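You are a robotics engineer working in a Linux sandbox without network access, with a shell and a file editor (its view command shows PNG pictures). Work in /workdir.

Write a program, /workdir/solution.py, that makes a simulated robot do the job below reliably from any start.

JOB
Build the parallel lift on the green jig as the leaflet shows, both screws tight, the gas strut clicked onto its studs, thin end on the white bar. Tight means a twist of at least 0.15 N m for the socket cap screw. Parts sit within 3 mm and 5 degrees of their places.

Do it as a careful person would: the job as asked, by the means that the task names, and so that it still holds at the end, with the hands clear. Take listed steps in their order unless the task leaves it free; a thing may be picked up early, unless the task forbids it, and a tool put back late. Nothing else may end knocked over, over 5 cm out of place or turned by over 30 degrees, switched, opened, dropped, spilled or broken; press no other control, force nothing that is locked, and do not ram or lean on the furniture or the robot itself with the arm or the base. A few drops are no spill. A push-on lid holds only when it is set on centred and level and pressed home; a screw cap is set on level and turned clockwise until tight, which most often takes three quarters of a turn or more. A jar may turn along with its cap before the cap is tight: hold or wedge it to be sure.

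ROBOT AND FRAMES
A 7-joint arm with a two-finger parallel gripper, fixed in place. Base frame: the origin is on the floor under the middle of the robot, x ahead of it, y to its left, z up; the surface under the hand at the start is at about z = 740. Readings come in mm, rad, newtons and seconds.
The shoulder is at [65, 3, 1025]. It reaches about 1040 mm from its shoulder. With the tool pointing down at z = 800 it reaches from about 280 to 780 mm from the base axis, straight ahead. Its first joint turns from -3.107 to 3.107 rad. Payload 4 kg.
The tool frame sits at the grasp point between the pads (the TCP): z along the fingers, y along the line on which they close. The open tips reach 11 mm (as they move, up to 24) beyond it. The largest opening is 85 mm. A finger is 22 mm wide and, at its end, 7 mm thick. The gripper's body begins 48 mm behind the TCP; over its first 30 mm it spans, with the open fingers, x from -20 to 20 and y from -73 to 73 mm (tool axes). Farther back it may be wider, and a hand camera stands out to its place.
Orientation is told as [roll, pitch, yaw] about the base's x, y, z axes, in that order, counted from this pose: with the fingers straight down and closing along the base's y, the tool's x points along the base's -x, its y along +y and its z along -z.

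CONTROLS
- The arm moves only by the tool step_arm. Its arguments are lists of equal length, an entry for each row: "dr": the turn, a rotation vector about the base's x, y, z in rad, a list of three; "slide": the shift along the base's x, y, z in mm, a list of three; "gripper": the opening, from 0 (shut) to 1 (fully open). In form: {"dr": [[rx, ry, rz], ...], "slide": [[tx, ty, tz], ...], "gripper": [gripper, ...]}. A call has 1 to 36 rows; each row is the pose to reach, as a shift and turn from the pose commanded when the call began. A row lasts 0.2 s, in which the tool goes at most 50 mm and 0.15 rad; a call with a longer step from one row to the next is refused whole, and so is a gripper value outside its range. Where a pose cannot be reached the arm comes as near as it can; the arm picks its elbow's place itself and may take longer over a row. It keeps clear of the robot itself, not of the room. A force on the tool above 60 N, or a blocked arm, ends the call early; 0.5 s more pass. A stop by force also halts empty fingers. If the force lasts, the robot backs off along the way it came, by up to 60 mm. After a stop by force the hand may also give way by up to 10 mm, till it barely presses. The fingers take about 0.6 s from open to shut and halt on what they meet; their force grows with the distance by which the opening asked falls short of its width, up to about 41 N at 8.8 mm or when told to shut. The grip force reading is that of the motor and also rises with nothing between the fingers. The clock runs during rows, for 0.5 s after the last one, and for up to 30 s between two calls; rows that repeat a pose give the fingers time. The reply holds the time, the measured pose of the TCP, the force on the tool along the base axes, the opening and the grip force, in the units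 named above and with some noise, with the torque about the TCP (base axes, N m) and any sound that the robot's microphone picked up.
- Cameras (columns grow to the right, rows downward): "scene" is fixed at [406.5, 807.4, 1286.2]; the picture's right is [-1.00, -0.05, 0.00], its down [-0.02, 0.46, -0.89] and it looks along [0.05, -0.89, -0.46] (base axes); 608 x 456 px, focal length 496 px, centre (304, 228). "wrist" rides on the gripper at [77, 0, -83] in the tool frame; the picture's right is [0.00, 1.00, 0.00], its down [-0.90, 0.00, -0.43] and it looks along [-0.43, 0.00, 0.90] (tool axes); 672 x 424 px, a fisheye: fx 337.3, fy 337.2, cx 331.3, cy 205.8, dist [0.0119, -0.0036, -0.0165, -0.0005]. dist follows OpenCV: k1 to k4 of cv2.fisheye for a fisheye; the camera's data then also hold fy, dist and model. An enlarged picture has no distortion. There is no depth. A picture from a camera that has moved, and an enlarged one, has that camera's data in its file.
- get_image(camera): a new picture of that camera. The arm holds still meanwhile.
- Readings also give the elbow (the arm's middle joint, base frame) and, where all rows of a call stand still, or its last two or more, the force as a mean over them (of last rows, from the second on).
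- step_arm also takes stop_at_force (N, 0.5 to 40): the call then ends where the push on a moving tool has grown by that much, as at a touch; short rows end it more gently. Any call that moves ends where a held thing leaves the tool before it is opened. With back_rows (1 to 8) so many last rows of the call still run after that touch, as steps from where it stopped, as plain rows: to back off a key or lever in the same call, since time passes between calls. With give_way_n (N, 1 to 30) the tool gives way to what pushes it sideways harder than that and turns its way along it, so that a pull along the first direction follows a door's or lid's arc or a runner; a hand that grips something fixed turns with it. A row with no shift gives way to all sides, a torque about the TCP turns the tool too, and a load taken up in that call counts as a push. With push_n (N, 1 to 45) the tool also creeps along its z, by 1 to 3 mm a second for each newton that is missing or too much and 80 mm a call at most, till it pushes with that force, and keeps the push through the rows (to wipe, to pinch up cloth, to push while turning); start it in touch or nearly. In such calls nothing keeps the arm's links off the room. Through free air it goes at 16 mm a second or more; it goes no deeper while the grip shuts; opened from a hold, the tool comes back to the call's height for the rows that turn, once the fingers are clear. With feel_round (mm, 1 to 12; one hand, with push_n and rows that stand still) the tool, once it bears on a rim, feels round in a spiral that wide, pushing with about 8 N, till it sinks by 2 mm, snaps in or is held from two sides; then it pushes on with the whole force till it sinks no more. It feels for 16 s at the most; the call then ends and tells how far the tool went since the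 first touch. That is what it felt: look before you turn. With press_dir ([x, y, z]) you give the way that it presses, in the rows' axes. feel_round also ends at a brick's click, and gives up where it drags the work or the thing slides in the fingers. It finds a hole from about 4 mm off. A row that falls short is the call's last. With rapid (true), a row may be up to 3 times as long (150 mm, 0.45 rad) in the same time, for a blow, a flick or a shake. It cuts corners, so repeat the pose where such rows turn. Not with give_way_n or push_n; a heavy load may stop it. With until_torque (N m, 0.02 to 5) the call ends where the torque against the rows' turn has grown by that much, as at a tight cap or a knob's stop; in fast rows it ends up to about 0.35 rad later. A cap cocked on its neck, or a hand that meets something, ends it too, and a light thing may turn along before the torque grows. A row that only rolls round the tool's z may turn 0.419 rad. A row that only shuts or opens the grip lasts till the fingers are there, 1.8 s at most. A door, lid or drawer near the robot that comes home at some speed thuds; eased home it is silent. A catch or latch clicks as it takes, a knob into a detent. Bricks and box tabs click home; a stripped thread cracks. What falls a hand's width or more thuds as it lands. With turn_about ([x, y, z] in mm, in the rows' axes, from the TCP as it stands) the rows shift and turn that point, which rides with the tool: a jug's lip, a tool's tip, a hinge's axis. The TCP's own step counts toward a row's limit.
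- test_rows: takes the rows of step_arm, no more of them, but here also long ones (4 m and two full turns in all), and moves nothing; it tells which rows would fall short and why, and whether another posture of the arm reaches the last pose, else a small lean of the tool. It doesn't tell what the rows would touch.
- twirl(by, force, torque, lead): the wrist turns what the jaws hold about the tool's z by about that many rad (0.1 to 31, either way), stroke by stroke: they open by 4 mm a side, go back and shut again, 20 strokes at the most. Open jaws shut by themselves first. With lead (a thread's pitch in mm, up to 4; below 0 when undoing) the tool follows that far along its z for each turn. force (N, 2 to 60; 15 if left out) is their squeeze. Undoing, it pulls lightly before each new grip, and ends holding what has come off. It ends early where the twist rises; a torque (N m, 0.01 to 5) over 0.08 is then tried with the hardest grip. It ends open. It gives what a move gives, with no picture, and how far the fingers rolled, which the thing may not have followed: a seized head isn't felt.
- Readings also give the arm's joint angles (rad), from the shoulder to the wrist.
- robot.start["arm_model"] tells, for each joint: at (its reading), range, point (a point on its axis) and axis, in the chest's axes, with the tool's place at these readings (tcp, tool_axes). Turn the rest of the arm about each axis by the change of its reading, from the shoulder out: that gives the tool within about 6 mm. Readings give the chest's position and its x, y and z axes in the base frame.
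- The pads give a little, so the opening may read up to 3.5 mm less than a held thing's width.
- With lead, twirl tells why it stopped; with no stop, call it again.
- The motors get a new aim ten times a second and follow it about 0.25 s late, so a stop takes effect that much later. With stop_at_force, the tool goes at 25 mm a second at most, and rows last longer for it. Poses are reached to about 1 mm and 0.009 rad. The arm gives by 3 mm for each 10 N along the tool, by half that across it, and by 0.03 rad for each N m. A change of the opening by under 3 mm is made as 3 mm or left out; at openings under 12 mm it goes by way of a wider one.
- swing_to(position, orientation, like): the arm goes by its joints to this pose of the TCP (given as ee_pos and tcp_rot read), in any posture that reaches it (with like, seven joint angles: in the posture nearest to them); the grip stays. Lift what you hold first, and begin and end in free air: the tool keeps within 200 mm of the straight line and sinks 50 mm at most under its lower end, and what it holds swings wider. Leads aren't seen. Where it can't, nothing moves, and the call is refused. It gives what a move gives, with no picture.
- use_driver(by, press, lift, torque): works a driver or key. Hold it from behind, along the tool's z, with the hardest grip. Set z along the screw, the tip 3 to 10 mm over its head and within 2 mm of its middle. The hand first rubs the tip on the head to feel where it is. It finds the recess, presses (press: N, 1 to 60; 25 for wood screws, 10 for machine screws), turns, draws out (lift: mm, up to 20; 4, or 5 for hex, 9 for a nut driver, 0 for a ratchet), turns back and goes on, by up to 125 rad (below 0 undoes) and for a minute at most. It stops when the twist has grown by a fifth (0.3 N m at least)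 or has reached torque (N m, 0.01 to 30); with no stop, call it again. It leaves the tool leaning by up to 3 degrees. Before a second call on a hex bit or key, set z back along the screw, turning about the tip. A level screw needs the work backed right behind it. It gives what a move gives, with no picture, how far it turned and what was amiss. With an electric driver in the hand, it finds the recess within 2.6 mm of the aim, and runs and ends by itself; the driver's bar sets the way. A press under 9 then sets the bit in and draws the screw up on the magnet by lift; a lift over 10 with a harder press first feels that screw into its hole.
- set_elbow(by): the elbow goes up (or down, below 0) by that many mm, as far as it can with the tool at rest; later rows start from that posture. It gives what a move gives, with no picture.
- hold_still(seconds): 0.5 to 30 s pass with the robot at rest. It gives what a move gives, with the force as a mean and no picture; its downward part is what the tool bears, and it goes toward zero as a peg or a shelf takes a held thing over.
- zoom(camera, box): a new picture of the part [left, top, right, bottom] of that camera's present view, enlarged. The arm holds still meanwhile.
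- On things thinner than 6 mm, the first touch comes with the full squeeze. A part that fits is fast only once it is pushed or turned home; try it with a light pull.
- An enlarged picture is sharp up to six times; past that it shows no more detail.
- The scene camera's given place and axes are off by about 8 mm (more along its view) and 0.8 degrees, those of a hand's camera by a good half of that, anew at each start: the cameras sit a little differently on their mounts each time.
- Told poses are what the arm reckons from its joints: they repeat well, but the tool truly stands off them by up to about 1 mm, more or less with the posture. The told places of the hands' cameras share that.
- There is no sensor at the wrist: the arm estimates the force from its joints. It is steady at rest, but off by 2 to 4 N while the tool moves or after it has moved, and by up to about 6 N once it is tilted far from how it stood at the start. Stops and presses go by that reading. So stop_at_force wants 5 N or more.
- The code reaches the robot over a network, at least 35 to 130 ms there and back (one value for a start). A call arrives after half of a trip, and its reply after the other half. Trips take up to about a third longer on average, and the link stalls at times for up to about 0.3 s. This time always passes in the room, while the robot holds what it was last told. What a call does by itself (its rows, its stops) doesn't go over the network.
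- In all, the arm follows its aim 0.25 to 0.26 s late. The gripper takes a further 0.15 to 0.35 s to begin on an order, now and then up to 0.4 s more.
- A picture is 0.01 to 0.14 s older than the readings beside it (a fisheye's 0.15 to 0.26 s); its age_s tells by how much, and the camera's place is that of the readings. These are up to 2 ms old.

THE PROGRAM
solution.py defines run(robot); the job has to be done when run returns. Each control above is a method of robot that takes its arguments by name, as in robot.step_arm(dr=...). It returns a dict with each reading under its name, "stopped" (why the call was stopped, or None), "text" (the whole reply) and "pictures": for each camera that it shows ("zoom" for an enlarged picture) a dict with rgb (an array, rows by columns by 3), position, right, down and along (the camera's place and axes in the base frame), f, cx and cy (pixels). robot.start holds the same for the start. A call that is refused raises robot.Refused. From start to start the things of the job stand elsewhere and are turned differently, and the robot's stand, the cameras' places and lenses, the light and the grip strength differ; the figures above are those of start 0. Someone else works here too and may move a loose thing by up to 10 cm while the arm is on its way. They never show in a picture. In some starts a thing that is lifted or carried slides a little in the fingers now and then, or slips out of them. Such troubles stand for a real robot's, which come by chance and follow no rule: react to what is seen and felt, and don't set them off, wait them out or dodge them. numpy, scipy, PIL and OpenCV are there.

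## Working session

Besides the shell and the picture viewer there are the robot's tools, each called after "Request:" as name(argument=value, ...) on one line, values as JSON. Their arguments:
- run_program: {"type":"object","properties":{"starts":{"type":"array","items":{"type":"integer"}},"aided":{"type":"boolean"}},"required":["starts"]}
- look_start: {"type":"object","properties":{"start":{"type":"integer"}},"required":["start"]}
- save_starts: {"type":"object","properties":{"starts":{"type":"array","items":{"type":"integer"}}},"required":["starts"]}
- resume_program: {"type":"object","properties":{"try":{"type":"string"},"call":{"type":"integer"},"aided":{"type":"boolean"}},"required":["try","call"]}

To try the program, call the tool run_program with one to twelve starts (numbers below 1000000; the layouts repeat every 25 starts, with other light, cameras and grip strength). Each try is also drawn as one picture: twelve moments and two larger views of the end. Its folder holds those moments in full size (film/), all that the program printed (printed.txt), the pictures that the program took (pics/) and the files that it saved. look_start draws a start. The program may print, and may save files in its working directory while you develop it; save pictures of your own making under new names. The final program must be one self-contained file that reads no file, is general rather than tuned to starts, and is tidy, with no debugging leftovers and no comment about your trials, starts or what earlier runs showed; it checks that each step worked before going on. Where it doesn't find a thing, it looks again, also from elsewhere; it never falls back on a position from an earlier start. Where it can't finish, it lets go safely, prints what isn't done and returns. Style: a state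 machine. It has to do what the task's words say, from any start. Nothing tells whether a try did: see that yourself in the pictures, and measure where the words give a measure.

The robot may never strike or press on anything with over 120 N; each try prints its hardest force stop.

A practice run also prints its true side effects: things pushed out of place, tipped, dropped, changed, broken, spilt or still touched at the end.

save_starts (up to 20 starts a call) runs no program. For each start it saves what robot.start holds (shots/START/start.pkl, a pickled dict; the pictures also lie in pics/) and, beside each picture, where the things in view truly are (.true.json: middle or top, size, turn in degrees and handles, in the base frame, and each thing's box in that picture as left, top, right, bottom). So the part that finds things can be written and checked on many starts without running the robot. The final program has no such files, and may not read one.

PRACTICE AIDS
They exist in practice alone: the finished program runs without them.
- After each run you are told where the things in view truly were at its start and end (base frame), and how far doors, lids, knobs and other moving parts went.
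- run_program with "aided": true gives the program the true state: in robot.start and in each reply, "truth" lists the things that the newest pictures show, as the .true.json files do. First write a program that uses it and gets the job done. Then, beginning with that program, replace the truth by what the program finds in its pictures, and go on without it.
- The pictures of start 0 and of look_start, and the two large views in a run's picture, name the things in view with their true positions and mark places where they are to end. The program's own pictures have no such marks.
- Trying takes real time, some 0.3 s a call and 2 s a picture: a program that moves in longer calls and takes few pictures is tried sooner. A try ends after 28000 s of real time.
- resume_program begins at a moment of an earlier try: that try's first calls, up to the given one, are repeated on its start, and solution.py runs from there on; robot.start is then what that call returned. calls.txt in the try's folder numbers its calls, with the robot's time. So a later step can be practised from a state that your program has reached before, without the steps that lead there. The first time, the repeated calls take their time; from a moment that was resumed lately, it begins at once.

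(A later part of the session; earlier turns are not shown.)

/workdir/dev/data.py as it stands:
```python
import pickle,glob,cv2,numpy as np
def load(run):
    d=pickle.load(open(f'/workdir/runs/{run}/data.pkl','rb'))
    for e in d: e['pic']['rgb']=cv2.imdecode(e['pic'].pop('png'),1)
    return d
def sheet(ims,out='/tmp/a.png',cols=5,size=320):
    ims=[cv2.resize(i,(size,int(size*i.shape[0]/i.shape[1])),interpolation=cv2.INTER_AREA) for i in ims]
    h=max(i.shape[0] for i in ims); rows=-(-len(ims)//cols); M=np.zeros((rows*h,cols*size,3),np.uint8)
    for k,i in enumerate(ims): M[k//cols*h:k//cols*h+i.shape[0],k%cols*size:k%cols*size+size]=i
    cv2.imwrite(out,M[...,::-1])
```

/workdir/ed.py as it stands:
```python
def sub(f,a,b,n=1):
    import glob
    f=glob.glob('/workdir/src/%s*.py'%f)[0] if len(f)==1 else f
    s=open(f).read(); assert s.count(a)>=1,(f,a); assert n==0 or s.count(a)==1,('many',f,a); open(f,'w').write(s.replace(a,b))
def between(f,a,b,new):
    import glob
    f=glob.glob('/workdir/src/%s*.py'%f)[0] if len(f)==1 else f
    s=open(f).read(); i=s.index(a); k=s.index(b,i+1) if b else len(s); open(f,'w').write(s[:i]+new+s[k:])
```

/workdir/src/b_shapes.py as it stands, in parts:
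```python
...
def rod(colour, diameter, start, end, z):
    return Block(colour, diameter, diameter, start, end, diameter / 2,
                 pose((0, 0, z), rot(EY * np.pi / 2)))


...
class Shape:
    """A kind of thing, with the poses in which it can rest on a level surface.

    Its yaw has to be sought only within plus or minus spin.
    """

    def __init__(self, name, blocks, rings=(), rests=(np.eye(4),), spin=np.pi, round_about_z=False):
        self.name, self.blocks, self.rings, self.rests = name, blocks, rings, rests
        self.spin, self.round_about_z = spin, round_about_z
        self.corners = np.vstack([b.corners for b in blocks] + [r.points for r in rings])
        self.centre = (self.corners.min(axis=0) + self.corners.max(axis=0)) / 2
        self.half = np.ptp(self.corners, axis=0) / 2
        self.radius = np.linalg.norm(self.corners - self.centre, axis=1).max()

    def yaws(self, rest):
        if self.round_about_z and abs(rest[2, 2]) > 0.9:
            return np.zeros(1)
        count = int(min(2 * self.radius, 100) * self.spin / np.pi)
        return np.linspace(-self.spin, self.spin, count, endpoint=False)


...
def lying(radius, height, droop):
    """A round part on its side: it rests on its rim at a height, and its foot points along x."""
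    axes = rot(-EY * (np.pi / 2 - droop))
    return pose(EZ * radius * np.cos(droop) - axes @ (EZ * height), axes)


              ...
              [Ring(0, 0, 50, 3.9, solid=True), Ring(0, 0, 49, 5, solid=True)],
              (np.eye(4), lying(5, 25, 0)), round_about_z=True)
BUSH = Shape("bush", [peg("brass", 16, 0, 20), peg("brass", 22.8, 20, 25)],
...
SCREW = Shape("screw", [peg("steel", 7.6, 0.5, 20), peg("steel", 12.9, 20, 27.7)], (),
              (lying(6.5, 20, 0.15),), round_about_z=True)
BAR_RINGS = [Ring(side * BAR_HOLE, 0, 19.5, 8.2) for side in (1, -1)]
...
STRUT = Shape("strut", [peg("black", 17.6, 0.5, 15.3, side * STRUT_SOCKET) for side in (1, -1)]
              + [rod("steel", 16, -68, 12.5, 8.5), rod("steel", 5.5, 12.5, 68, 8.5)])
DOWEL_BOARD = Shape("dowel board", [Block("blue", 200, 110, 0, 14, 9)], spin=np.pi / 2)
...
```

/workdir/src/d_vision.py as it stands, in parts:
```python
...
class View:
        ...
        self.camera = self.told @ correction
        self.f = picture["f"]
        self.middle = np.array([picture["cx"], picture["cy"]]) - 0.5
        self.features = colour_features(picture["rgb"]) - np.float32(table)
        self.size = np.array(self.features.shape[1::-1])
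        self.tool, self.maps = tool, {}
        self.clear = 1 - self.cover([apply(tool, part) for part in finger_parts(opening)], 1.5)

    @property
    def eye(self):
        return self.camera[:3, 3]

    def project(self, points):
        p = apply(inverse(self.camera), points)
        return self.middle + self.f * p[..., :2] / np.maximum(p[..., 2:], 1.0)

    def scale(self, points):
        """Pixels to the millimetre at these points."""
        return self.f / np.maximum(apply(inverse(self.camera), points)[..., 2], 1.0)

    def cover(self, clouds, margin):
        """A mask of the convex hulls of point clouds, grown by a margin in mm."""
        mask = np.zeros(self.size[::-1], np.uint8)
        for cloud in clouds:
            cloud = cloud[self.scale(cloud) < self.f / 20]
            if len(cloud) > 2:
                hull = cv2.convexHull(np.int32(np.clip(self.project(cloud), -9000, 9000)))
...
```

```bash
cd /workdir && sed -n 290,530p src/g_job.py; cat dev/hook.py; cat build.py; cat ed.py; cat lg.sh
```

```text
        if not move and not only:
            self.mirages += parts
            raise Trouble("no %s is to be %s" % (slot.shape.name, "reached" if parts else "seen"))
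        return move

    def inspect(self):
        """Looks closely at the chosen part and its neighbours."""
        part, others = self.move.thing, self.planner.others(self.move.thing)
        axes = (self.move.source.at @ self.move.grasp.tool)[:3, :3]
        self.hand.asked_opening = self.move.source.opening
        self.views = [self.look(points, axes, 200, 25) for points in features_of(part)]
        found = relocate(part, self.views, others)
        if not found.confirmed:
            self.mirages.append(part)
            raise Trouble("the %s is not where it was seen" % part.shape.name)
        part.pose = found.pose
        for other in others:
            if other not in self.built and other.distance(part.shell).min() < 30:
                found = fit(other, self.views, 3, None, self.planner.others(other))
                if found.confirmed and found.share > 0.2:
                    other.pose = found.pose
        self.move = self.plan(part)
        return self.take if self.move else self.choose

    def take(self):
        hand, move, part = self.hand, self.move, self.move.thing
        likeness = inverse(part.pose) @ move.source.at
        tool = move.source.at @ move.grasp.tool
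        hand.asked_opening = move.source.opening
        tips = apply(tool, EZ * tip_reach(move.source.opening))
        near = part.corners[np.linalg.norm(part.corners - tips, axis=1) < 60]
        self.travel(raised(tool, near[:, 2].max() + 22 - tips[2]))
        glance = self.eye.view(near, 12)
        others = self.planner.others(part)
        found = fit(part, self.views + [glance], 3, freedoms(part, (EX, EY, EZ)), others)
        if not fit(found, [glance], 0.5, None, others).confirmed:
            raise Trouble("the %s has been moved" % part.shape.name)
        part.pose = found.pose
        tool = part.pose @ likeness @ move.grasp.tool
        hand.go(raised(tool, near[:, 2].max() + 8 - tips[2]))
        self.reach_down(tool)
        before = hand.pose
        hand.grip(0)
        if not self.holds():
            hand.grip(move.source.opening)
            raise Trouble("the fingers did not get the %s" % part.shape.name)
        self.load = Thing(part.shape, as_gripped(move.grasp, inverse(before) @ part.pose @ likeness))
        self.planner.things.remove(part)
        if move.grasp.use == "drag":
            return self.drag
        hand.lift(16)
        return self.aim if move.final else self.lay_down

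    def drag(self):
        self.hand.go(self.move.target.at @ self.move.grasp.tool, stride=10)
        return self.leave_on_table

    def put_away(self):
        """Finds a free spot for the part in the hand, so that it can be taken anew."""
        held = Thing(self.load.shape, self.move.source.at)
        self.move = self.planner.staging(held, None, self.planner.things, {},
                                         [(self.move.grasp, Stance(0.0))]) or self.move
        if self.move.final:
            raise Trouble("there is no free spot for the %s" % held.shape.name)
        return self.lay_down

    def lay_down(self):
        tool = self.move.target.at @ inverse(self.load.pose)
        self.travel(raised(tool, 12))
        if not self.hand.feel(raised(tool, 3)) and self.hand.place[2] > tool[2, 3] + 7:
            self.planner.things.append(Thing(OBSTACLE, flat_pose(*tool[:2, 3], self.planner.floor)))
            raise Trouble("something lies where the %s was to go" % self.load.shape.name)
        self.hand.press(tool[:2, 3], tool[2, 3] - 0.6, 6, step=1.5)
        return self.leave_on_table

    def leave_on_table(self):
        laid = Thing(self.load.shape, self.move.target.at)
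        laid.pose = raised(laid.pose, self.planner.floor - laid.rest_height)
        self.planner.things.append(laid)
        self.let_go()
        self.hand.lift(25)
        if self.move.grasp.use == "drag":
            self.rise()
            return self.survey
        return self.choose

    def aim(self):
        """Sights the place with the part in the hand, and how the part sits in the fingers."""
        slot, target = self.slot, self.move.target
        tool = target.at @ inverse(self.load.pose)
        if slot.host:
            rings = [slot.ring] if slot.ring else slot.host.shape.rings
            points = apply(slot.host.pose, rings[0].points)
            view = self.look(points, tool[:3, :3], 190, 30)
            others = self.planner.things + [Thing(self.load.shape, self.hand.pose @ self.load.pose)]
            host = fit(slot.host, [view], 4, freedoms(slot.host, turns=()),
                       [other for other in others if other is not slot.host])
            mark = (mark_at(slot.ring, host.pose, [view], 1.8, []) if slot.ring
                    else host.centre if host.confirmed else None)
            if mark is not None:
                offset, ray = (mark - target.at[:3, 3]) * [1, 1, 0], unit(view.eye - mark)
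                if ray[2] < 0.82:
                    offset -= ray * (ray @ offset) * [1, 1, 0]
                target.at = shifted(target.at, offset)
                if tool[2, 2] < -0.94:
                    slot.thing.pose = shifted(slot.pose, (target.at - slot.pose)[:3, 3] * [1, 1, 0])
        else:
            self.travel(raised(tool, slot.entry + 15))
        held = Thing(self.load.shape, self.hand.pose @ self.load.pose)
        near = held.corners[np.linalg.norm(held.corners - self.hand.place, axis=1) < 90]
        self.load.pose = inverse(self.hand.pose) @ seen_in_hand(
            held, self.hand.pose, self.eye.view(near, 12)).pose
        return self.insert

    def insert(self):
        hand, slot = self.hand, self.slot
        release = self.move.target.at @ inverse(self.load.pose)
        seat = release[2, 3] - (self.move.target.at[2, 3] - slot.pose[2, 3])
        above = raised(release, seat + slot.entry + 4 - release[2, 3])
        self.travel(above)
        hand.settle(above)
        hand.press(release[:2, 3], release[2, 3], slot.push)
        if hand.pressed_to > seat + slot.entry - slot.catch:
            hand.feel_round(slot.push)
            if hand.pressed_to > seat + slot.entry - 1.5:
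                raise Trouble("the %s does not go in" % slot.name)
            hand.press(hand.place[:2], release[2, 3], slot.push)
        slot.filled, slot.proud, slot.let_go_at = True, hand.pressed_to - seat, hand.pose
        self.let_go()
        self.planner.things.append(slot.thing)
        hand.lift(20)
        return self.choose

    # ----- states: making it fast -----

    def press_home(self):
        slot = self.slot
        top, radius, opening, above, firm = {DOWEL: (50, 3.9, 0, 14, FIRM_PUSH),
                                             BUSH: (25, 9, 13, 20, FIRM_PUSH),
                                             PLATE: (8, 11, 0, 4, 10)}[slot.shape]
        return self.judge(self.push_down(apply(slot.pose, EZ * top), radius, opening,
                                         max(slot.proud + 4, above), firm))

    def centre_bar(self):
        """Centres the bar's holes on the dowels, as the bushes need it."""
        hand, slot, offsets = self.hand, self.slot, []
        for ring in BAR_RINGS:
            points = apply(slot.pose, ring.points)
            dowel = min((thing for thing in self.built if thing.shape is DOWEL),
                        key=lambda thing: thing.distance(points).mean())
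            view = self.look(points, tool_axes(hand.azimuth(points[0])), 200, 16)
            dowel = fit(dowel, [view], 3, None, [self.jig, slot.thing])
            bar = fit(slot.thing, [view], 4.5, freedoms(slot.thing, turns=()), [dowel])
            if not (bar.confirmed and dowel.confirmed):
                raise Trouble("the %s is not seen on its dowels" % slot.name)
            offsets.append((apply(bar.pose, ring.centre) - dowel.centre) * [1, 1, 0])
        slot.tries += 1
        if np.linalg.norm(offsets, axis=1).max() < (1.4 if slot.tries < 5 else 2.0):
            slot.done, self.troubles = True, 0
            return self.choose
        if slot.tries > 6:
            raise Trouble("the %s cannot be centred" % slot.name)
        tool, opening = slot.let_go_at, 40
        hand.asked_opening = opening
        self.travel(raised(tool, 24))
        self.reach_down(tool)
        along = slot.pose[:3, 0]
        shift = along * (along @ (hand.place - tool[:3, 3])) - np.mean(offsets, axis=0)
        turn = np.cross(offsets[0] - offsets[1], along) / (2 * BAR_HOLE)
        tool = pose(tool[:3, 3] + shift, rot(turn) @ tool[:3, :3])
        hand.grip(0)
        hand.go(raised(tool, 4))
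        hand.settle(raised(tool, 2.5), 0.3)
        hand.press(tool[:2, 3], tool[2, 3] - 1, 5, step=1.5)
        slot.let_go_at = hand.pose
        hand.grip(opening)
        hand.lift(25)
        return self.centre_bar

    def tighten(self):
        """Turns the screw by its head till it is tight, and feels that it has gone all the way."""
        hand, slot = self.hand, self.slot
        tool = self.planner.poke(apply(slot.pose, EZ * (21.5 + np.clip(slot.proud, 0, 8))), 0, 26)
        hand.asked_opening = 26
        self.travel(raised(tool, 14))
        hand.settle(raised(tool, 14))
        self.reach_down(tool)
        twists = []
        for _ in range(8):
            stop = hand.note(self.robot.twirl(by=25, force=15, torque=SCREW_TORQUE, lead=SCREW_LEAD))["stopped"]
            if stop:
                told = re.search(r"at about ([0-9.]+) N m", stop)
                twists.append(float(told[1]) if told else SCREW_TORQUE * ("torque asked" in stop))
                if not told or len(twists) == 3:
                    break
        hand.grip(26)
        hand.lift(15)
        proud = self.push_down(apply(slot.pose, EZ * 28), 5, 0, 12, 8, 8)
        if max(twists, default=0) < LEAST_TORQUE and abs(proud) < 2:
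            slot.proud = 0.0
            raise Trouble("the %s is not tight" % slot.name)
        return self.judge(proud)

    def click_on(self):
        slot = self.slot
        prouds = [self.push_down(apply(slot.pose, [side * STRUT_SOCKET, 0, 15.3]), 7, 0,
                                 max(slot.proud + 4, 6), FIRM_PUSH) for side in (-1, 1)]
        return self.judge(max(prouds, key=abs))

    # ----- states: ending, and getting out of trouble -----

    def recover(self):
        """Gets clear; a part still in the hand is tried again or put away, else all is seen anew."""
        if self.load and not self.holds():
            self.load = None
        self.rise()
        self.hand.raise_elbow()
        if self.load:
            return self.aim if self.move.final and self.troubles in (1, 4) else self.put_away
        return self.survey if self.troubles < MOST_TROUBLES else self.give_up

    def withdraw(self):
        self.travel(self.eye.overlook(450, self.hand.azimuth(self.jig.centre), 1150, 0.44))
        print("The lift is built.")

    def give_up(self):
        with contextlib.suppress(self.robot.Refused):
            if self.load:
                lowest = self.planner.lowest(self.hand.pose, self.hand.opening, self.load)
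                self.hand.feel(raised(self.hand.pose, self.planner.floor - lowest))
                self.let_go()
            self.rise()
        print("Not done: " + (", ".join(slot.name for slot in self.slots if not slot.done)
                              if self.slots else "all of it, for the jig was not found"))


def run(robot):
    Job(robot).run()


# ======================= development only =======================
import pickle, time, base64
np.set_printoptions(precision=2, suppress=True, linewidth=200)
LOGF = []
def log(*a):
    LOGF.append(' '.join(str(x) for x in a))
class Proxy:
    def __init__(s, r):
        s.r, s.n, s.start, s.Refused, s.truth, s.pics = r, 0, r.start, r.Refused, {}, []
    def __getattr__(s, name):
        def call(**kw):
            s.n += 1
            o = getattr(s.r, name)(**kw)
            if name == 'zoom':
                s.truth = o.get('truth') or []
                log('   #%d zoom pic%d' % (s.n, len(s.pics)))
            else:
                extra = {k: v for k, v in kw.items() if k not in ('dr', 'slide', 'gripper', 'like', 'position', 'orientation')}
                log('   #%d %s n%d %s pos %s F %s w %.1f j2 %.2f %s %s' % (s.n, name, len(kw.get('slide', [])), extra or '', np.array(o['ee_pos']), np.array(o['wrist_force']), o['width'], o['joint angles'][2], o.get('stopped') or '', o.get('heard') or ''))
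                if 'feel_round' in kw or name == 'twirl' or o['stopped']: log('      TEXT', o['text'].replace('\n', ' | ').split('chest axes')[-1][50:])
            if JOB and JOB[0].load and o.get('truth') and 'ee_pos' in o:
                T = pose(o['ee_pos'], Rotation.from_euler('xyz', o['tcp_rot']).as_matrix() @ TOOL_DOWN); c = apply(T @ JOB[0].load.pose, JOB[0].load.shape.centre)
                word = {'plain bar': 'plain', 'white bar': 'studded', 'plate': 'lift side plate'}.get(JOB[0].load.shape.name, JOB[0].load.shape.name)
                for t in sorted([t for t in o['truth'] if word in t['name'] and 'board' not in t['name']], key=lambda t: np.linalg.norm(t['centre'] - c))[:1]:
                    log('      HELD', t['name'], 'at', t['centre'], 'in tool', (t['centre'] - c) @ T[:3, :3], 'yaw', t['yaw'], 'tilt', t['tilt'], 'belief tilt %.0f' % np.degrees(np.arccos((T @ JOB[0].load.pose)[2, 2])))
            return o
        return call
SHAPES = {s.name: s for s in (JIG, DOWEL, BUSH, SCREW, PLAIN_BAR, WHITE_BAR, PLATE, STRUT, DOWEL_BOARD, PLATE_REST, KEY_BOARD, KEY, LEAFLET)}
def snapshot(j):
    return dict(jig=j.jig.pose, corr=j.eye.correction, colour=j.eye.table_colour, table=j.planner.table, floor=j.planner.floor,
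                loose=[(t.shape.name, t.pose) for t in j.planner.things if t not in j.built], surveys=j.surveys,
                slots=[{k: v for k, v in vars(s).items() if isinstance(v, (bool, int, float, np.floating, np.ndarray)) and k not in ('entry', 'catch', 'push')} | dict(at=s.pose) for s in j.slots], asked=j.hand.asked_opening,
                start={k: j.robot.start[k] for k in ('arm_model', 'chest position')}, lens={k: j.eye.lens[k] for k in ('f', 'cx', 'cy')})
def restore(j, s):
    j.jig = Thing(JIG, s['jig']); j.eye.correction, j.eye.table_colour = s['corr'], s['colour']
    j.planner.table, j.planner.floor, j.surveys = s['table'], s['floor'], s['surveys']
    j.slots = slots_on(j.jig); j.hand.asked_opening = s['asked']
    for slot, d in zip(j.slots, s['slots']):
        d = dict(d); slot.thing.pose = d.pop('at'); vars(slot).update(d)
    j.planner.things = j.built + [Thing(SHAPES[n], p) for n, p in s['loose']]
def short(t):
    return '%s %s yaw %.1f sc %.2f sh %.2f wk %.2f share %.2f' % (t.shape.name, t.centre, np.degrees(bearing(t.pose[:3, 0] if t.upright else t.pose[:3, 2])), t.score, t.sharpness, t.weakest, t.share)
_fit, QUIET = fit, [0]
def fit(thing, views, reach, freedom=None, others=()):
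    r = _fit(thing, views, reach, freedom, others)
    if not QUIET[0]:
        log('      fit r%.1f f%s' % (reach, '-' if freedom is None else len(freedom)), short(r), 'moved', r.centre - thing.centre, 'turn %.1f' % np.degrees(angle_between(r.pose, thing.pose)), 'pics', [v.number for v in views])
        FITS.append((thing.shape.name, thing.pose, r.pose, [v.number for v in views], [(o.shape.name, o.pose) for o in others]))
    return r
FITS = []
def hush(f):
    def g(*a, **k):
        QUIET[0] += 1
        try: return f(*a, **k)
        finally: QUIET[0] -= 1
    return g
find, sight_jig = hush(find), hush(sight_jig)
_shoot, _develop = Eye.shoot, Eye.develop
def shoot(s, box):
    o = _shoot(s, box); o[0]['number'] = len(s.robot.pics)
    s.robot.pics.append(dict(pic={k: v for k, v in o[0].items() if k != 'rgb'} | dict(png=cv2.imencode('.png', o[0]['rgb'])[1]), pose=o[1], opening=o[2], truth=s.robot.truth, call=s.robot.n, load=JOB[0].load and (JOB[0].load.shape.name, o[1] @ JOB[0].load.pose)))
    return o
def develop(s, shot):
    v = _develop(s, shot); v.number = shot[0]['number']; return v
Eye.shoot, Eye.develop = shoot, develop
SNAPS, JOB = {}, []
def traced(name):
    f = getattr(Job, name)
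    @functools.wraps(f)
    def g(j):
        t0 = time.process_time()
        log('==', name, j.slot.name if j.slot else '', 'after call', j.robot.n)
        if name == 'choose': SNAPS[j.robot.n] = snapshot(j)
        if STOP and name == 'choose' and any(s.name == STOP and s.done for s in j.slots): return None
        if STOP == name: return None
        try: return f(j)
        except Exception as e:
            log('!!', name, repr(e)); raise
        finally:
            if name in ('choose', 'inspect') and j.move:
                m = j.move; T = m.source.at @ m.grasp.tool; U = m.target.at @ m.grasp.tool
                log('   move', m.thing.shape.name, m.thing.centre, 'final' if m.final else 'stage', 'cost %.1f+%.1f+%.1f' % (m.grasp.cost, m.source.cost, m.target.cost), 'open', m.source.opening, m.target.opening, 'from', j.hand.polar(T), 'to', j.hand.polar(U))
            if name == 'measure_jig': log('   cal', j.eye.correction[:3, 3], rotvec(j.eye.correction[:3, :3]) * 1000, short(j.jig))
            if name == 'find_parts':
                for t in j.planner.things: log('      ', short(t))
            if time.process_time() - t0 > 4: log('   cpu %.0f s' % (time.process_time() - t0))
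    setattr(Job, name, g)
_push = Job.push_down
def push_down(j, *a, **k):
    r = _push(j, *a, **k); log('   PUSHED proud %.2f' % r); return r
Job.push_down = push_down
for _n in STATES: traced(_n)
def run(robot):
    p = Proxy(robot)
    if RESUME:
        s = pickle.loads(base64.b64decode(RESUME)); p.n = s['call']
        p.start = {**s['start'], **robot.start, 'pictures': {'wrist': dict(s['lens'], rgb=np.zeros((424, 672, 3)))}}
        p.start.update(s['start'])
        if 'ee_pos' not in p.start: p.start.update({k: v for k, v in p.hold_still(seconds=0.5).items() if k != 'pictures'})
    j = Job(p); JOB.append(j)
    if RESUME:
        restore(j, s); j.wake = j.choose
    try: j.run()
    except Exception:
        import traceback; log(traceback.format_exc()); print(traceback.format_exc()[-700:])
    finally:
        open('log.txt', 'w').write('\n'.join(LOGF) + '\n')
        pickle.dump(dict(pics=p.pics, fits=FITS, snaps=SNAPS, corr=j.eye.correction, colour=j.eye.table_colour), open('data.pkl', 'wb'))
"""build.py final | dev [stop=NAME] [resume=RUN:CALL] [extra=FILE]"""
import sys,glob,re,pickle,base64
src=''.join(open(f).read() for f in sorted(glob.glob('/workdir/src/*.py')))
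if sys.argv[1]=='dev':
    o=dict(a.split('=') for a in sys.argv[2:]); res=None
    if 'resume' in o:
        r,c=o['resume'].split(':'); s=pickle.load(open(glob.glob(f'/workdir/runs/{r}*/data.pkl')[0],'rb'))['snaps'][int(c)]; s['call']=int(c)
        res=base64.b64encode(pickle.dumps(s)).decode()
    states=re.findall(r'\n    def (\w+)\(self\):',src[src.index('# ----- states'):])
    src+='\nSTOP, RESUME, STATES = %r, %r, %r\n'%(o.get('stop'),res,states)+open('/workdir/dev/hook.py').read()
    if 'extra' in o: src+=open(o['extra']).read()
open('/workdir/solution.py','w').write(src)
compile(src,'solution.py','exec')
def sub(f,a,b,n=1):
    import glob
    f=glob.glob('/workdir/src/%s*.py'%f)[0] if len(f)==1 else f
    s=open(f).read(); assert s.count(a)>=1,(f,a); assert n==0 or s.count(a)==1,('many',f,a); open(f,'w').write(s.replace(a,b))
def between(f,a,b,new):
    import glob
    f=glob.glob('/workdir/src/%s*.py'%f)[0] if len(f)==1 else f
    s=open(f).read(); i=s.index(a); k=s.index(b,i+1) if b else len(s); open(f,'w').write(s[:i]+new+s[k:])
#!/bin/bash
# lg.sh RUN [from-regex] [to-regex] : log without plain moves ; ALL=1 keeps them
f=$(ls -d /workdir/runs/$1*/log.txt | head -1)
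awk -v a="${2:-.}" -v b="${3:-NEVERMATCH}" '!on && $0~a {on=1} on && $0~b {exit} on' $f | if [ -n "$ALL" ]; then grep -v " zoom "; else grep -v " zoom \| step_arm n[0-9]* .* j2 [-0-9.]* *$"; fi | cut -c1-${W:-170}
```

```bash
cd /workdir && cat dev/fitstats.py; python dev/fitstats.py 028 030 2>&1 | cut -c1-200 | head -60; cat dev/show.py; cat dev/lib.py; cat dev/t15.py
```

```text
import sys,re,glob,collections,numpy as np
S=collections.defaultdict(list)
for f in sorted(sum((glob.glob('/workdir/runs/%s*/log.txt'%a) for a in sys.argv[1:]),[])):
    for l in open(f):
        if l.startswith('== '): cur=l.split()[1]
        m=re.search(r'fit r(\S+) f(\S+) (.*?) \[.* sc (\S+) sh (\S+) wk (\S+) share (\S+)',l)
        if m and not (cur=='inspect' and m[1]=='3.0'): S[cur,m[1],m[2],m[3]].append((float(m[4]),float(m[5])))
for k in sorted(S):
    a=np.array(S[k]); p=lambda x:' '.join('%.2f'%v for v in np.r_[np.sort(x)[:3],np.median(x)])
    print('%-40s n%3d  sc %s | sh %s | sum %s'%(' '.join(k),len(a),p(a[:,0]),p(a[:,1]),p(a.sum(1))))
aim 0.5 1 bush                           n 40  sc 0.51 0.56 0.56 0.61 | sh 0.14 0.16 0.16 0.23 | sum 0.72 0.74 0.75 0.84
aim 0.5 1 dowel                          n 48  sc 0.00 0.00 0.00 0.32 | sh 0.08 0.10 0.15 0.27 | sum 0.27 0.28 0.29 0.62
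aim 0.5 1 plain bar                      n 12  sc 0.51 0.52 0.52 0.55 | sh 0.16 0.16 0.17 0.21 | sum 0.69 0.71 0.71 0.76
aim 0.5 1 plate                          n 20  sc 0.40 0.44 0.50 0.61 | sh 0.23 0.24 0.25 0.34 | sum 0.67 0.78 0.79 0.94
aim 0.5 1 screw                          n 20  sc 0.00 0.01 0.02 0.11 | sh 0.11 0.12 0.12 0.15 | sum 0.17 0.18 0.18 0.25
aim 0.5 1 strut                          n  9  sc 0.19 0.19 0.21 0.24 | sh 0.17 0.19 0.19 0.22 | sum 0.36 0.41 0.43 0.45
aim 0.5 1 white bar                      n 11  sc 0.51 0.53 0.55 0.58 | sh 0.12 0.14 0.15 0.25 | sum 0.63 0.72 0.72 0.82
aim 1.8 2 mark                           n 88  sc 0.00 0.00 0.00 0.00 | sh 0.45 0.46 0.46 0.56 | sum 0.45 0.46 0.46 0.56
aim 4.0 2 dowel                          n 40  sc 0.05 0.05 0.06 0.17 | sh 0.37 0.40 0.41 0.44 | sum 0.48 0.48 0.48 0.61
aim 4.0 2 jig                            n 68  sc 0.30 0.35 0.41 0.83 | sh 0.22 0.33 0.34 0.44 | sum 0.52 0.75 0.76 1.24
aim 4.0 2 plate                          n 20  sc 0.09 0.19 0.21 0.25 | sh 0.31 0.31 0.32 0.35 | sum 0.40 0.52 0.53 0.61
aim 5.0 4 bush                           n 39  sc 0.59 0.61 0.62 0.69 | sh 0.37 0.38 0.38 0.41 | sum 0.99 1.02 1.02 1.11
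aim 5.0 4 dowel                          n 47  sc 0.00 0.00 0.00 0.33 | sh 0.25 0.33 0.34 0.41 | sum 0.39 0.40 0.48 0.73
aim 5.0 5 bush                           n  1  sc 0.88 0.88 | sh 0.64 0.64 | sum 1.52 1.52
aim 5.0 5 dowel                          n  1  sc 0.21 0.21 | sh 0.39 0.39 | sum 0.60 0.60
aim 5.0 5 plain bar                      n 12  sc 0.51 0.52 0.53 0.57 | sh 0.29 0.30 0.30 0.32 | sum 0.83 0.84 0.84 0.90
aim 5.0 5 plate                          n 20  sc 0.40 0.43 0.51 0.61 | sh 0.40 0.40 0.42 0.47 | sum 0.80 0.83 0.94 1.08
aim 5.0 5 screw                          n 20  sc 0.03 0.04 0.09 0.16 | sh 0.17 0.17 0.17 0.22 | sum 0.20 0.21 0.32 0.38
aim 5.0 5 strut                          n  9  sc 0.12 0.19 0.21 0.25 | sh 0.21 0.22 0.23 0.31 | sum 0.34 0.47 0.47 0.51
aim 5.0 5 white bar                      n 11  sc 0.49 0.54 0.54 0.59 | sh 0.21 0.24 0.28 0.31 | sum 0.73 0.80 0.82 0.89
centre_bar 3.0 - dowel                   n 93  sc 0.01 0.03 0.04 0.15 | sh 0.33 0.33 0.33 0.42 | sum 0.40 0.40 0.41 0.56
centre_bar 4.5 2 plain bar               n 54  sc 0.17 0.19 0.20 0.29 | sh 0.41 0.44 0.45 0.47 | sum 0.65 0.65 0.66 0.76
centre_bar 4.5 2 white bar               n 39  sc 0.15 0.16 0.16 0.23 | sh 0.46 0.46 0.46 0.53 | sum 0.65 0.67 0.67 0.75
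find_jig 25.0 4 jig                      n 24  sc 0.76 0.76 0.77 0.84 | sh 0.45 0.45 0.45 0.51 | sum 1.21 1.22 1.22 1.35
inspect 7.0 - bush                       n 41  sc 0.62 0.82 0.83 0.84 | sh 0.45 0.59 0.61 0.64 | sum 1.07 1.42 1.44 1.48
inspect 7.0 - dowel                      n 51  sc 0.77 0.83 0.85 0.94 | sh 0.21 0.28 0.36 0.54 | sum 0.98 1.13 1.22 1.48
inspect 7.0 - plain bar                  n 14  sc 0.77 0.88 0.88 0.88 | sh 0.47 0.49 0.50 0.57 | sum 1.27 1.35 1.37 1.45
inspect 7.0 - plate                      n 21  sc 0.68 0.68 0.70 0.92 | sh 0.48 0.61 0.62 0.68 | sum 1.16 1.35 1.36 1.59
inspect 7.0 - screw                      n 28  sc 0.50 0.60 0.64 0.77 | sh 0.16 0.17 0.19 0.22 | sum 0.66 0.81 0.82 0.99
inspect 7.0 - strut                      n 14  sc 0.34 0.71 0.73 0.78 | sh 0.19 0.24 0.26 0.30 | sum 0.53 0.95 1.03 1.07
inspect 7.0 - white bar                  n 11  sc 0.86 0.86 0.87 0.87 | sh 0.53 0.58 0.58 0.60 | sum 1.40 1.44 1.45 1.48
take 0.5 - bush                          n 41  sc 0.00 0.60 0.73 0.75 | sh 0.05 0.39 0.40 0.45 | sum 0.05 1.06 1.14 1.21
take 0.5 - dowel                         n 50  sc 0.28 0.28 0.28 0.31 | sh 0.26 0.32 0.32 0.38 | sum 0.60 0.61 0.62 0.70
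take 0.5 - plain bar                     n 14  sc 0.00 0.83 0.88 0.89 | sh 0.02 0.59 0.59 0.61 | sum 0.02 1.44 1.48 1.50
take 0.5 - plate                         n 21  sc 0.50 0.60 0.65 0.77 | sh 0.53 0.54 0.58 0.64 | sum 1.04 1.18 1.18 1.38
take 0.5 - screw                         n 28  sc 0.50 0.60 0.62 0.71 | sh 0.16 0.16 0.16 0.19 | sum 0.66 0.78 0.80 0.92
take 0.5 - strut                         n 13  sc 0.00 0.59 0.70 0.75 | sh 0.02 0.26 0.29 0.36 | sum 0.02 0.85 1.00 1.13
take 0.5 - white bar                     n 11  sc 0.87 0.88 0.88 0.88 | sh 0.43 0.46 0.47 0.55 | sum 1.31 1.35 1.36 1.43
take 3.0 3 bush                          n 40  sc 0.36 0.72 0.80 0.81 | sh 0.30 0.43 0.44 0.51 | sum 0.66 1.24 1.24 1.32
take 3.0 3 dowel                         n 48  sc 0.52 0.61 0.62 0.64 | sh 0.33 0.34 0.35 0.43 | sum 0.96 0.97 0.98 1.08
take 3.0 4 bush                          n  1  sc 0.70 0.70 | sh 0.41 0.41 | sum 1.11 1.11
take 3.0 4 dowel                         n  2  sc 0.90 0.90 0.90 | sh 0.27 0.39 0.33 | sum 1.17 1.29 1.23
take 3.0 4 plain bar                     n 14  sc 0.45 0.85 0.94 0.94 | sh 0.35 0.49 0.50 0.55 | sum 0.80 1.37 1.43 1.49
take 3.0 4 plate                         n 21  sc 0.65 0.68 0.73 0.83 | sh 0.50 0.58 0.60 0.64 | sum 1.18 1.25 1.36 1.45
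take 3.0 4 screw                         n 28  sc 0.52 0.68 0.68 0.75 | sh 0.16 0.16 0.17 0.20 | sum 0.68 0.86 0.86 0.96
take 3.0 4 strut                         n 13  sc 0.51 0.73 0.73 0.81 | sh 0.22 0.26 0.29 0.31 | sum 0.73 0.99 1.02 1.12
take 3.0 4 white bar                     n 11  sc 0.93 0.93 0.93 0.93 | sh 0.50 0.51 0.52 0.55 | sum 1.44 1.44 1.45 1.49
"""show.py RUN pic pic ...: pictures with the last fit that used each drawn in"""
from lib import *
SH={s.name: s for s in (JIG, DOWEL, BUSH, SCREW, PLAIN_BAR, WHITE_BAR, PLATE, STRUT, DOWEL_BOARD, PLATE_REST, KEY_BOARD, KEY, LEAFLET)}
def data(run):
    return pickle.load(open(glob.glob(f'/workdir/runs/{run}*/data.pkl')[0],'rb'))
def view(D,k):
    e=D['pics'][k]; p=dict(e['pic']); p['rgb']=cv2.imdecode(p['png'],1)
    v=View(p,e['pose'],e['opening'],D['colour'],D['corr']); v.rgb=p['rgb']; return v
if __name__=='__main__':
    D=data(sys.argv[1]); ims=[]
    for k in map(int,sys.argv[2:]):
        v=view(D,k); F={f[0]:f for f in D['fits'] if k in f[3] and f[0] in SH}
        ims.append(draw(v,[Thing(SH[f[0]],f[2]) for f in F.values()]))
    sheet(ims,cols=min(len(ims),3),size=440)
import glob,sys,time
sys.path.insert(0,'/workdir/dev')
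from data import *
exec(''.join(open(f).read() for f in sorted(glob.glob('/workdir/src/*.py'))))
np.set_printoptions(precision=2,suppress=True,linewidth=200)
RUNS=['019_start13']+['020_start%d'%i for i in (0,1,2,4,8,14)]
def views_of(d,corr=np.eye(4)):
    T=table_colour([e['pic'] for e in d if e['tag']=='survey'])
    for e in d: e['view']=View(e['pic'],e['pose'],e['opening'],T,corr); e['view'].rgb=e['pic']['rgb']
    return T
def draw(view,things,others=(),crop=None,up=1):
    im=np.clip(view.rgb*1.2,0,255).astype(np.uint8); o=np.zeros(2)
    if crop is not None:
        uv=view.project(crop.corners); c=(uv.max(0)+uv.min(0))/2; h=np.ptp(uv,axis=0).max()*.6+6; o=c-h; up=400/(2*h)
        im=cv2.warpAffine(im,np.array([[up,0,-o[0]*up],[0,up,-o[1]*up]]),(400,400),flags=cv2.INTER_CUBIC)
    for t in things:
        for p in (Outline(t,view,others).uv-o)*up: cv2.circle(im,(int(p[0]*16),int(p[1]*16)),10,(255,0,255),-1,cv2.LINE_AA,4)
    return im
from show import *
import collections,re
cases=[]
for f in sorted(glob.glob('/workdir/runs/028*/data.pkl')+glob.glob('/workdir/runs/030*/data.pkl')):
    run=f.split('/')[-2]; D=pickle.load(open(f,'rb'))
    for F in D['fits']:
        k=F[3][0]; e=D['pics'][k]
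        if len(F[3])==1 and e.get('load') and e['load'][0]==F[0] and np.allclose(e['load'][1],F[1]) and (not cases or cases[-1]['id']!=(run,k)):
            c=apply(F[1],SH[F[0]].centre); t=min(e['truth'],key=lambda t:np.linalg.norm(t['centre']-c))
            cases.append(dict(id=(run,k),name=F[0],pose=F[1],e={q:e[q] for q in ('pic','pose','opening')},colour=D['colour'],corr=D['corr'],off=t['centre']-c))
pickle.dump(cases,open('inhand.pkl','wb')); print(len(cases))
for n in SH:
    o=np.array([c['off'] for c in cases if c['name']==n])
    if len(o): print(n,len(o),'truth-belief z',np.sort(o[:,2]).round(1)[[0,1,len(o)//2,-1]])
```

```bash
cd /workdir && python - <<'E'
from ed import *
sub('b','''    Its yaw has to be sought only within plus or minus spin.
    """

    def __init__(self, name, blocks, rings=(), rests=(np.eye(4),), spin=np.pi, round_about_z=False):
        self.name, self.blocks, self.rings, self.rests = name, blocks, rings, rests
        self.spin, self.round_about_z = spin, round_about_z
''','''    Its yaw has to be sought only within plus or minus spin. A fit whose edges are less sharp
    than least_sharpness has not found it.
    """

    def __init__(self, name, blocks, rings=(), rests=(np.eye(4),), spin=np.pi,
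                 round_about_z=False, least_sharpness=0.28):
        self.name, self.blocks, self.rings, self.rests = name, blocks, rings, rests
        self.spin, self.round_about_z = spin, round_about_z
        self.least_sharpness = least_sharpness
''')
between('b','    @property\n    def confirmed','    @property\n    def rest_height','''    @property
    def crisp(self):
        """Whether the fit that gave this pose found the edges."""
        return self.sharpness > self.shape.least_sharpness

    @property
    def confirmed(self):
        """Whether it found the colours too."""
        return self.crisp and self.score > 0.2

''')
sub('b','(np.eye(4), lying(5, 25, 0)), round_about_z=True)','(np.eye(4), lying(5, 25, 0)), round_about_z=True, least_sharpness=0.23)')
sub('b','(lying(6.5, 20, 0.15),), round_about_z=True)','(lying(6.5, 20, 0.15),), round_about_z=True, least_sharpness=0.12)')
sub('b','rod("steel", 5.5, 12.5, 68, 8.5)])','rod("steel", 5.5, 12.5, 68, 8.5)],\n              least_sharpness=0.19)')
sub('g','else host.centre if host.confirmed else None)','else host.centre if host.crisp else None)')
sub('g','if not (bar.confirmed and dowel.confirmed):','if not (bar.crisp and dowel.crisp):')
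E
python build.py dev && echo ok
```

```text
ok
```

Request:
run_program(starts=[13,14,15,16,17,18], aided=true)

```text
start 13: the program ran to its end; ended at 683 s after 415 calls; force stops 0; side effects: none; picture: runs/033_start13/film.png
truly, at the start (base frame, mm): ground pivot dowel middle [314.0, 517.0, 769.0], turned -90.0 degrees; flanged bush middle [355.0, 635.0, 753.0], turned 121.0 degrees; ground pivot dowel middle [314.0, 467.0, 769.0], turned -90.0 degrees; flanged bush middle [694.0, 388.0, 753.0], turned -30.0 degrees; ground pivot dowel middle [315.0, 417.0, 769.0], turned -90.0 degrees; flanged bush middle [429.0, 559.0, 753.0], turned 102.0 degrees; ground pivot dowel middle [315.0, 367.0, 769.0], turned -90.0 degrees; flanged bush middle [587.0, 358.0, 753.0], turned 124.0 degrees; plain lift bar middle [323.0, 134.0, 750.0], turned -103.0 degrees; studded lift bar middle [475.0, 425.0, 760.0], turned -90.0 degrees; lift side plate middle [411.0, -205.0, 760.0], turned 5.0 degrees; lift side plate middle [483.0, -199.0, 760.0], turned 5.0 degrees; socket cap screw middle [600.0, -113.0, 745.0], turned -165.0 degrees; socket cap screw middle [272.0, -186.0, 745.0], turned 142.0 degrees; short gas strut middle [671.0, -266.0, 749.0], turned -106.0 degrees; pin and bush board middle [343.0, 442.0, 747.0], turned -90.0 degrees
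truly, at the end (base frame, mm): ground pivot dowel middle [578.0, 224.0, 773.0], turned -135.0 degrees; flanged bush middle [355.0, 635.0, 753.0], turned 121.0 degrees; ground pivot dowel middle [488.0, 224.0, 773.0], turned -134.0 degrees; flanged bush middle [694.0, 388.0, 753.0], turned -30.0 degrees; ground pivot dowel middle [502.0, -24.0, 773.0], turned -157.0 degrees; flanged bush middle [429.0, 559.0, 753.0], turned 102.0 degrees; ground pivot dowel middle [412.0, -25.0, 773.0], turned -138.0 degrees; flanged bush middle [587.0, 358.0, 753.0], turned 124.0 degrees; plain lift bar middle [450.0, 99.0, 770.0], turned -107.0 degrees; studded lift bar middle [475.0, 425.0, 760.0], turned -90.0 degrees; lift side plate middle [411.0, -205.0, 760.0], turned 5.0 degrees; lift side plate middle [483.0, -199.0, 760.0], turned 5.0 degrees; socket cap screw middle [600.0, -113.0, 745.0], turned -165.0 degrees; socket cap screw middle [272.0, -186.0, 745.0], turned 142.0 degrees; short gas strut middle [671.0, -266.0, 749.0], turned -106.0 degrees; t-handle hex key middle [331.0, -275.0, 795.0], turned -90.0 degrees
aim: the arm did not get where it was sent (stopped in row 9: the held thing left the tool; the commanded pose is now the measured one)
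choose: no plain bar is to be seen
choose: no plain bar is to be reached
choose: no plain bar is to be seen
choose: no plain bar is to be seen
choose: no plain bar is to be reached
choose: no plain bar is to be seen
choose: no plain bar is to be reached
choose: no plain bar is to be reached
Not done: plain bar, white bar, bush 1, bush 2, bush 3, bush 4, plate 1, plate 2, screw 1, screw 2, strut

start 14: the program ran to its end; ended at 1258 s after 878 calls; force stops 0; side effects: none; picture: runs/033_start14/film.png
truly, at the start (base frame, mm): ground pivot dowel middle [497.0, 376.0, 769.0], turned -85.0 degrees; flanged bush middle [553.0, 381.0, 756.0], turned -85.0 degrees; ground pivot dowel middle [502.0, 327.0, 769.0], turned -85.0 degrees; flanged bush middle [630.0, 174.0, 753.0], turned 14.0 degrees; ground pivot dowel middle [506.0, 277.0, 769.0], turned -85.0 degrees; flanged bush middle [503.0, 150.0, 753.0], turned 97.0 degrees; ground pivot dowel middle [511.0, 227.0, 769.0], turned -85.0 degrees; flanged bush middle [791.0, 291.0, 753.0], turned 47.0 degrees; plain lift bar middle [511.0, -46.0, 750.0], turned 92.0 degrees; studded lift bar middle [682.0, 349.0, 760.0], turned -85.0 degrees; lift side plate middle [623.0, -333.0, 760.0], turned -5.0 degrees; lift side plate middle [695.0, -338.0, 760.0], turned -5.0 degrees; socket cap screw middle [455.0, -235.0, 745.0], turned -109.0 degrees; socket cap screw middle [461.0, -358.0, 745.0], turned 175.0 degrees; short gas strut middle [869.0, -294.0, 749.0], turned 32.0 degrees; pin and bush board middle [532.0, 304.0, 747.0], turned -85.0 degrees
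truly, at the end (base frame, mm): plain lift bar middle [650.0, -50.0, 770.0], turned -107.0 degrees; studded lift bar middle [740.0, -51.0, 780.0], turned -107.0 degrees; lift side plate middle [734.0, 74.0, 790.0], turned 90.0 degrees; lift side plate middle [657.0, -175.0, 790.0], turned 90.0 degrees; socket cap screw middle [455.0, -235.0, 745.0], turned -109.0 degrees; socket cap screw middle [461.0, -358.0, 745.0], turned 175.0 degrees; short gas strut middle [869.0, -294.0, 749.0], turned 32.0 degrees; screw and key board middle [539.0, -369.0, 751.0], turned -91.0 degrees; t-handle hex key middle [538.0, -419.0, 795.0], turned -91.0 degrees; side plate rest middle [659.0, -336.0, 748.0], turned -95.0 degrees
solution.py:1898: RuntimeWarning: invalid value encountered in arccos
  log('      HELD', t['name'], 'at', t['centre'], 'in tool', (t['centre'] - c) @ T[:3, :3], 'yaw', t['yaw'], 'tilt', t['tilt'], 'belief tilt %.0f' % np.degrees(np.arccos((T @ JOB[0].load.pose)[2, 2])))
take: the screw has been moved
take: the screw has been moved
take: the screw has been moved
take: the screw has been moved
take: the screw has been moved
take: the screw has been moved
take: the screw has been moved
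take: the screw has been moved
take: the screw has been moved
Not done: screw 1, screw 2, strut

start 15: the program ran to its end; ended at 1332 s after 806 calls; force stops 0; side effects: none; picture: runs/033_start15/film.png
truly, at the start (base frame, mm): ground pivot dowel middle [456.0, 443.0, 769.0], turned -95.0 degrees; flanged bush middle [494.0, 222.0, 753.0], turned -156.0 degrees; ground pivot dowel middle [452.0, 393.0, 769.0], turned -95.0 degrees; flanged bush middle [666.0, 229.0, 753.0], turned -40.0 degrees; ground pivot dowel middle [448.0, 344.0, 769.0], turned -95.0 degrees; flanged bush middle [379.0, 315.0, 753.0], turned -107.0 degrees; ground pivot dowel middle [444.0, 294.0, 769.0], turned -95.0 degrees; flanged bush middle [610.0, 209.0, 753.0], turned 8.0 degrees; plain lift bar middle [416.0, 21.0, 750.0], turned -102.0 degrees; studded lift bar middle [652.0, 417.0, 760.0], turned 67.0 degrees; lift side plate middle [539.0, -300.0, 760.0], turned 0.0 degrees; lift side plate middle [611.0, -300.0, 760.0], turned 0.0 degrees; socket cap screw middle [833.0, -306.0, 745.0], turned 35.0 degrees; socket cap screw middle [484.0, -222.0, 745.0], turned 135.0 degrees; short gas strut middle [687.0, -294.0, 749.0], turned -84.0 degrees; t-handle hex key middle [428.0, -419.0, 795.0], turned -97.0 degrees
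truly, at the end (base frame, mm): ground pivot dowel middle [588.0, 125.0, 773.0], turned -118.0 degrees; ground pivot dowel middle [678.0, 125.0, 773.0], turned -117.0 degrees; ground pivot dowel middle [602.0, -124.0, 773.0], turned -163.0 degrees; ground pivot dowel middle [512.0, -124.0, 773.0], turned -162.0 degrees; plain lift bar middle [550.0, 0.0, 770.0], turned -107.0 degrees; studded lift bar middle [640.0, 0.0, 780.0], turned 73.0 degrees; lift side plate middle [633.0, 125.0, 790.0], turned 91.0 degrees; lift side plate middle [557.0, -124.0, 790.0], turned 90.0 degrees; socket cap screw middle [633.0, 124.0, 788.0], turned 162.0 degrees; socket cap screw middle [557.0, -124.0, 788.0], turned -128.0 degrees; short gas strut middle [618.0, 5.0, 800.0], turned -90.0 degrees; side plate rest middle [575.0, -300.0, 748.0], turned -90.0 degrees
solution.py:1898: RuntimeWarning: invalid value encountered in arccos
  log('      HELD', t['name'], 'at', t['centre'], 'in tool', (t['centre'] - c) @ T[:3, :3], 'yaw', t['yaw'], 'tilt', t['tilt'], 'belief tilt %.0f' % np.degrees(np.arccos((T @ JOB[0].load.pose)[2, 2])))
The lift is built.

start 16: the program ran to its end; ended at 1430 s after 890 calls; force stops 0; side effects: none; picture: runs/033_start16/film.png
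truly, at the start (base frame, mm): ground pivot dowel middle [504.0, 294.0, 769.0], turned -90.0 degrees; flanged bush middle [691.0, 223.0, 753.0], turned 101.0 degrees; ground pivot dowel middle [503.0, 244.0, 769.0], turned -90.0 degrees; flanged bush middle [435.0, 313.0, 753.0], turned 166.0 degrees; ground pivot dowel middle [503.0, 194.0, 769.0], turned -90.0 degrees; flanged bush middle [728.0, 57.0, 753.0], turned 82.0 degrees; ground pivot dowel middle [503.0, 144.0, 769.0], turned -90.0 degrees; flanged bush middle [494.0, 17.0, 753.0], turned 68.0 degrees; plain lift bar middle [448.0, -161.0, 750.0], turned -96.0 degrees; studded lift bar middle [624.0, 183.0, 760.0], turned -92.0 degrees; lift side plate middle [589.0, -450.0, 760.0], turned 0.0 degrees; lift side plate middle [661.0, -450.0, 760.0], turned 0.0 degrees; socket cap screw middle [514.0, -50.0, 745.0], turned -63.0 degrees; socket cap screw middle [474.0, -343.0, 745.0], turned 169.0 degrees; short gas strut middle [870.0, -377.0, 749.0], turned 70.0 degrees; pin and bush board middle [531.0, 218.0, 747.0], turned -90.0 degrees
truly, at the end (base frame, mm): ground pivot dowel middle [562.0, -275.0, 773.0], turned -136.0 degrees; ground pivot dowel middle [652.0, -275.0, 773.0], turned -136.0 degrees; ground pivot dowel middle [728.0, -26.0, 775.0], turned -112.0 degrees; ground pivot dowel middle [638.0, -26.0, 773.0], turned -112.0 degrees; plain lift bar middle [599.0, -151.0, 770.0], turned 73.0 degrees; studded lift bar middle [689.0, -150.0, 780.0], turned -107.0 degrees; lift side plate middle [682.0, -27.0, 790.0], turned 90.0 degrees; lift side plate middle [606.0, -275.0, 790.0], turned 90.0 degrees; socket cap screw middle [607.0, -274.0, 788.0], turned 179.0 degrees; socket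 cap screw middle [683.0, -26.0, 788.0], turned 96.0 degrees; short gas strut middle [668.0, -145.0, 800.0], turned -90.0 degrees; pin and bush board middle [531.0, 218.0, 747.0], turned -90.0 degrees
The lift is built.

start 17: the program ran to its end; ended at 1372 s after 799 calls; force stops 0; side effects: none; picture: runs/033_start17/film.png
truly, at the start (base frame, mm): ground pivot dowel middle [387.0, 370.0, 769.0], turned -90.0 degrees; flanged bush middle [362.0, 82.0, 753.0], turned -93.0 degrees; ground pivot dowel middle [387.0, 320.0, 769.0], turned -90.0 degrees; flanged bush middle [623.0, 164.0, 753.0], turned 36.0 degrees; ground pivot dowel middle [387.0, 270.0, 769.0], turned -90.0 degrees; flanged bush middle [337.0, 281.0, 753.0], turned -163.0 degrees; ground pivot dowel middle [387.0, 220.0, 769.0], turned -90.0 degrees; flanged bush middle [335.0, 368.0, 753.0], turned 92.0 degrees; plain lift bar middle [372.0, -111.0, 750.0], turned -85.0 degrees; studded lift bar middle [620.0, 332.0, 760.0], turned 123.0 degrees; lift side plate middle [465.0, -377.0, 760.0], turned 2.0 degrees; lift side plate middle [537.0, -374.0, 760.0], turned 2.0 degrees; socket cap screw middle [696.0, -159.0, 745.0], turned 10.0 degrees; socket cap screw middle [491.0, -235.0, 745.0], turned 173.0 degrees; short gas strut middle [714.0, -390.0, 749.0], turned -80.0 degrees; pin and bush board middle [415.0, 295.0, 747.0], turned -90.0 degrees
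truly, at the end (base frame, mm): ground pivot dowel middle [538.0, 74.0, 773.0], turned -135.0 degrees; ground pivot dowel middle [628.0, 74.0, 773.0], turned -135.0 degrees; ground pivot dowel middle [552.0, -175.0, 773.0], turned -157.0 degrees; ground pivot dowel middle [462.0, -174.0, 773.0], turned -135.0 degrees; plain lift bar middle [500.0, -50.0, 770.0], turned 73.0 degrees; studded lift bar middle [590.0, -50.0, 780.0], turned -107.0 degrees; lift side plate middle [507.0, -175.0, 790.0], turned 90.0 degrees; lift side plate middle [583.0, 74.0, 790.0], turned 90.0 degrees; socket cap screw middle [583.0, 74.0, 788.0], turned 125.0 degrees; socket cap screw middle [507.0, -174.0, 788.0], turned 62.0 degrees; short gas strut middle [568.0, -45.0, 800.0], turned -90.0 degrees; lift leaflet middle [843.0, 14.0, 873.0], turned -92.0 degrees; side plate rest middle [501.0, -375.0, 748.0], turned -88.0 degrees
The lift is built.

start 18: the program ran to its end; ended at 1469 s after 888 calls; force stops 0; side effects: none; picture: runs/033_start18/film.png
truly, at the start (base frame, mm): ground pivot dowel middle [527.0, 347.0, 769.0], turned -87.0 degrees; flanged bush middle [540.0, 139.0, 753.0], turned -16.0 degrees; ground pivot dowel middle [530.0, 297.0, 769.0], turned -87.0 degrees; flanged bush middle [476.0, 8.0, 753.0], turned -68.0 degrees; ground pivot dowel middle [533.0, 247.0, 769.0], turned -87.0 degrees; flanged bush middle [636.0, 123.0, 753.0], turned -93.0 degrees; ground pivot dowel middle [535.0, 197.0, 769.0], turned -87.0 degrees; flanged bush middle [770.0, 120.0, 753.0], turned 79.0 degrees; plain lift bar middle [529.0, -50.0, 750.0], turned 88.0 degrees; studded lift bar middle [687.0, 211.0, 760.0], turned 88.0 degrees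; lift side plate middle [639.0, -400.0, 760.0], turned 0.0 degrees; lift side plate middle [711.0, -400.0, 760.0], turned 0.0 degrees; socket cap screw middle [594.0, -438.0, 745.0], turned 62.0 degrees; socket cap screw middle [786.0, -356.0, 745.0], turned -115.0 degrees; short gas strut middle [896.0, -376.0, 749.0], turned 126.0 degrees
truly, at the end (base frame, mm): ground pivot dowel middle [702.0, -224.0, 773.0], turned -153.0 degrees; ground pivot dowel middle [612.0, -224.0, 773.0], turned -132.0 degrees; ground pivot dowel middle [778.0, 25.0, 773.0], turned -109.0 degrees; ground pivot dowel middle [688.0, 25.0, 773.0], turned -108.0 degrees; plain lift bar middle [650.0, -100.0, 770.0], turned -107.0 degrees; studded lift bar middle [740.0, -100.0, 780.0], turned -107.0 degrees; lift side plate middle [733.0, 25.0, 790.0], turned 90.0 degrees; lift side plate middle [657.0, -224.0, 790.0], turned 90.0 degrees; socket cap screw middle [733.0, 24.0, 788.0], turned 147.0 degrees; socket cap screw middle [657.0, -224.0, 788.0], turned -103.0 degrees; short gas strut middle [718.0, -95.0, 800.0], turned -90.0 degrees
solution.py:1898: RuntimeWarning: invalid value encountered in arccos
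  log('      HELD', t['name'], 'at', t['centre'], 'in tool', (t['centre'] - c) @ T[:3, :3], 'yaw', t['yaw'], 'tilt', t['tilt'], 'belief tilt %.0f' % np.degrees(np.arccos((T @ JOB[0].load.pose)[2, 2])))
The lift is built.
```

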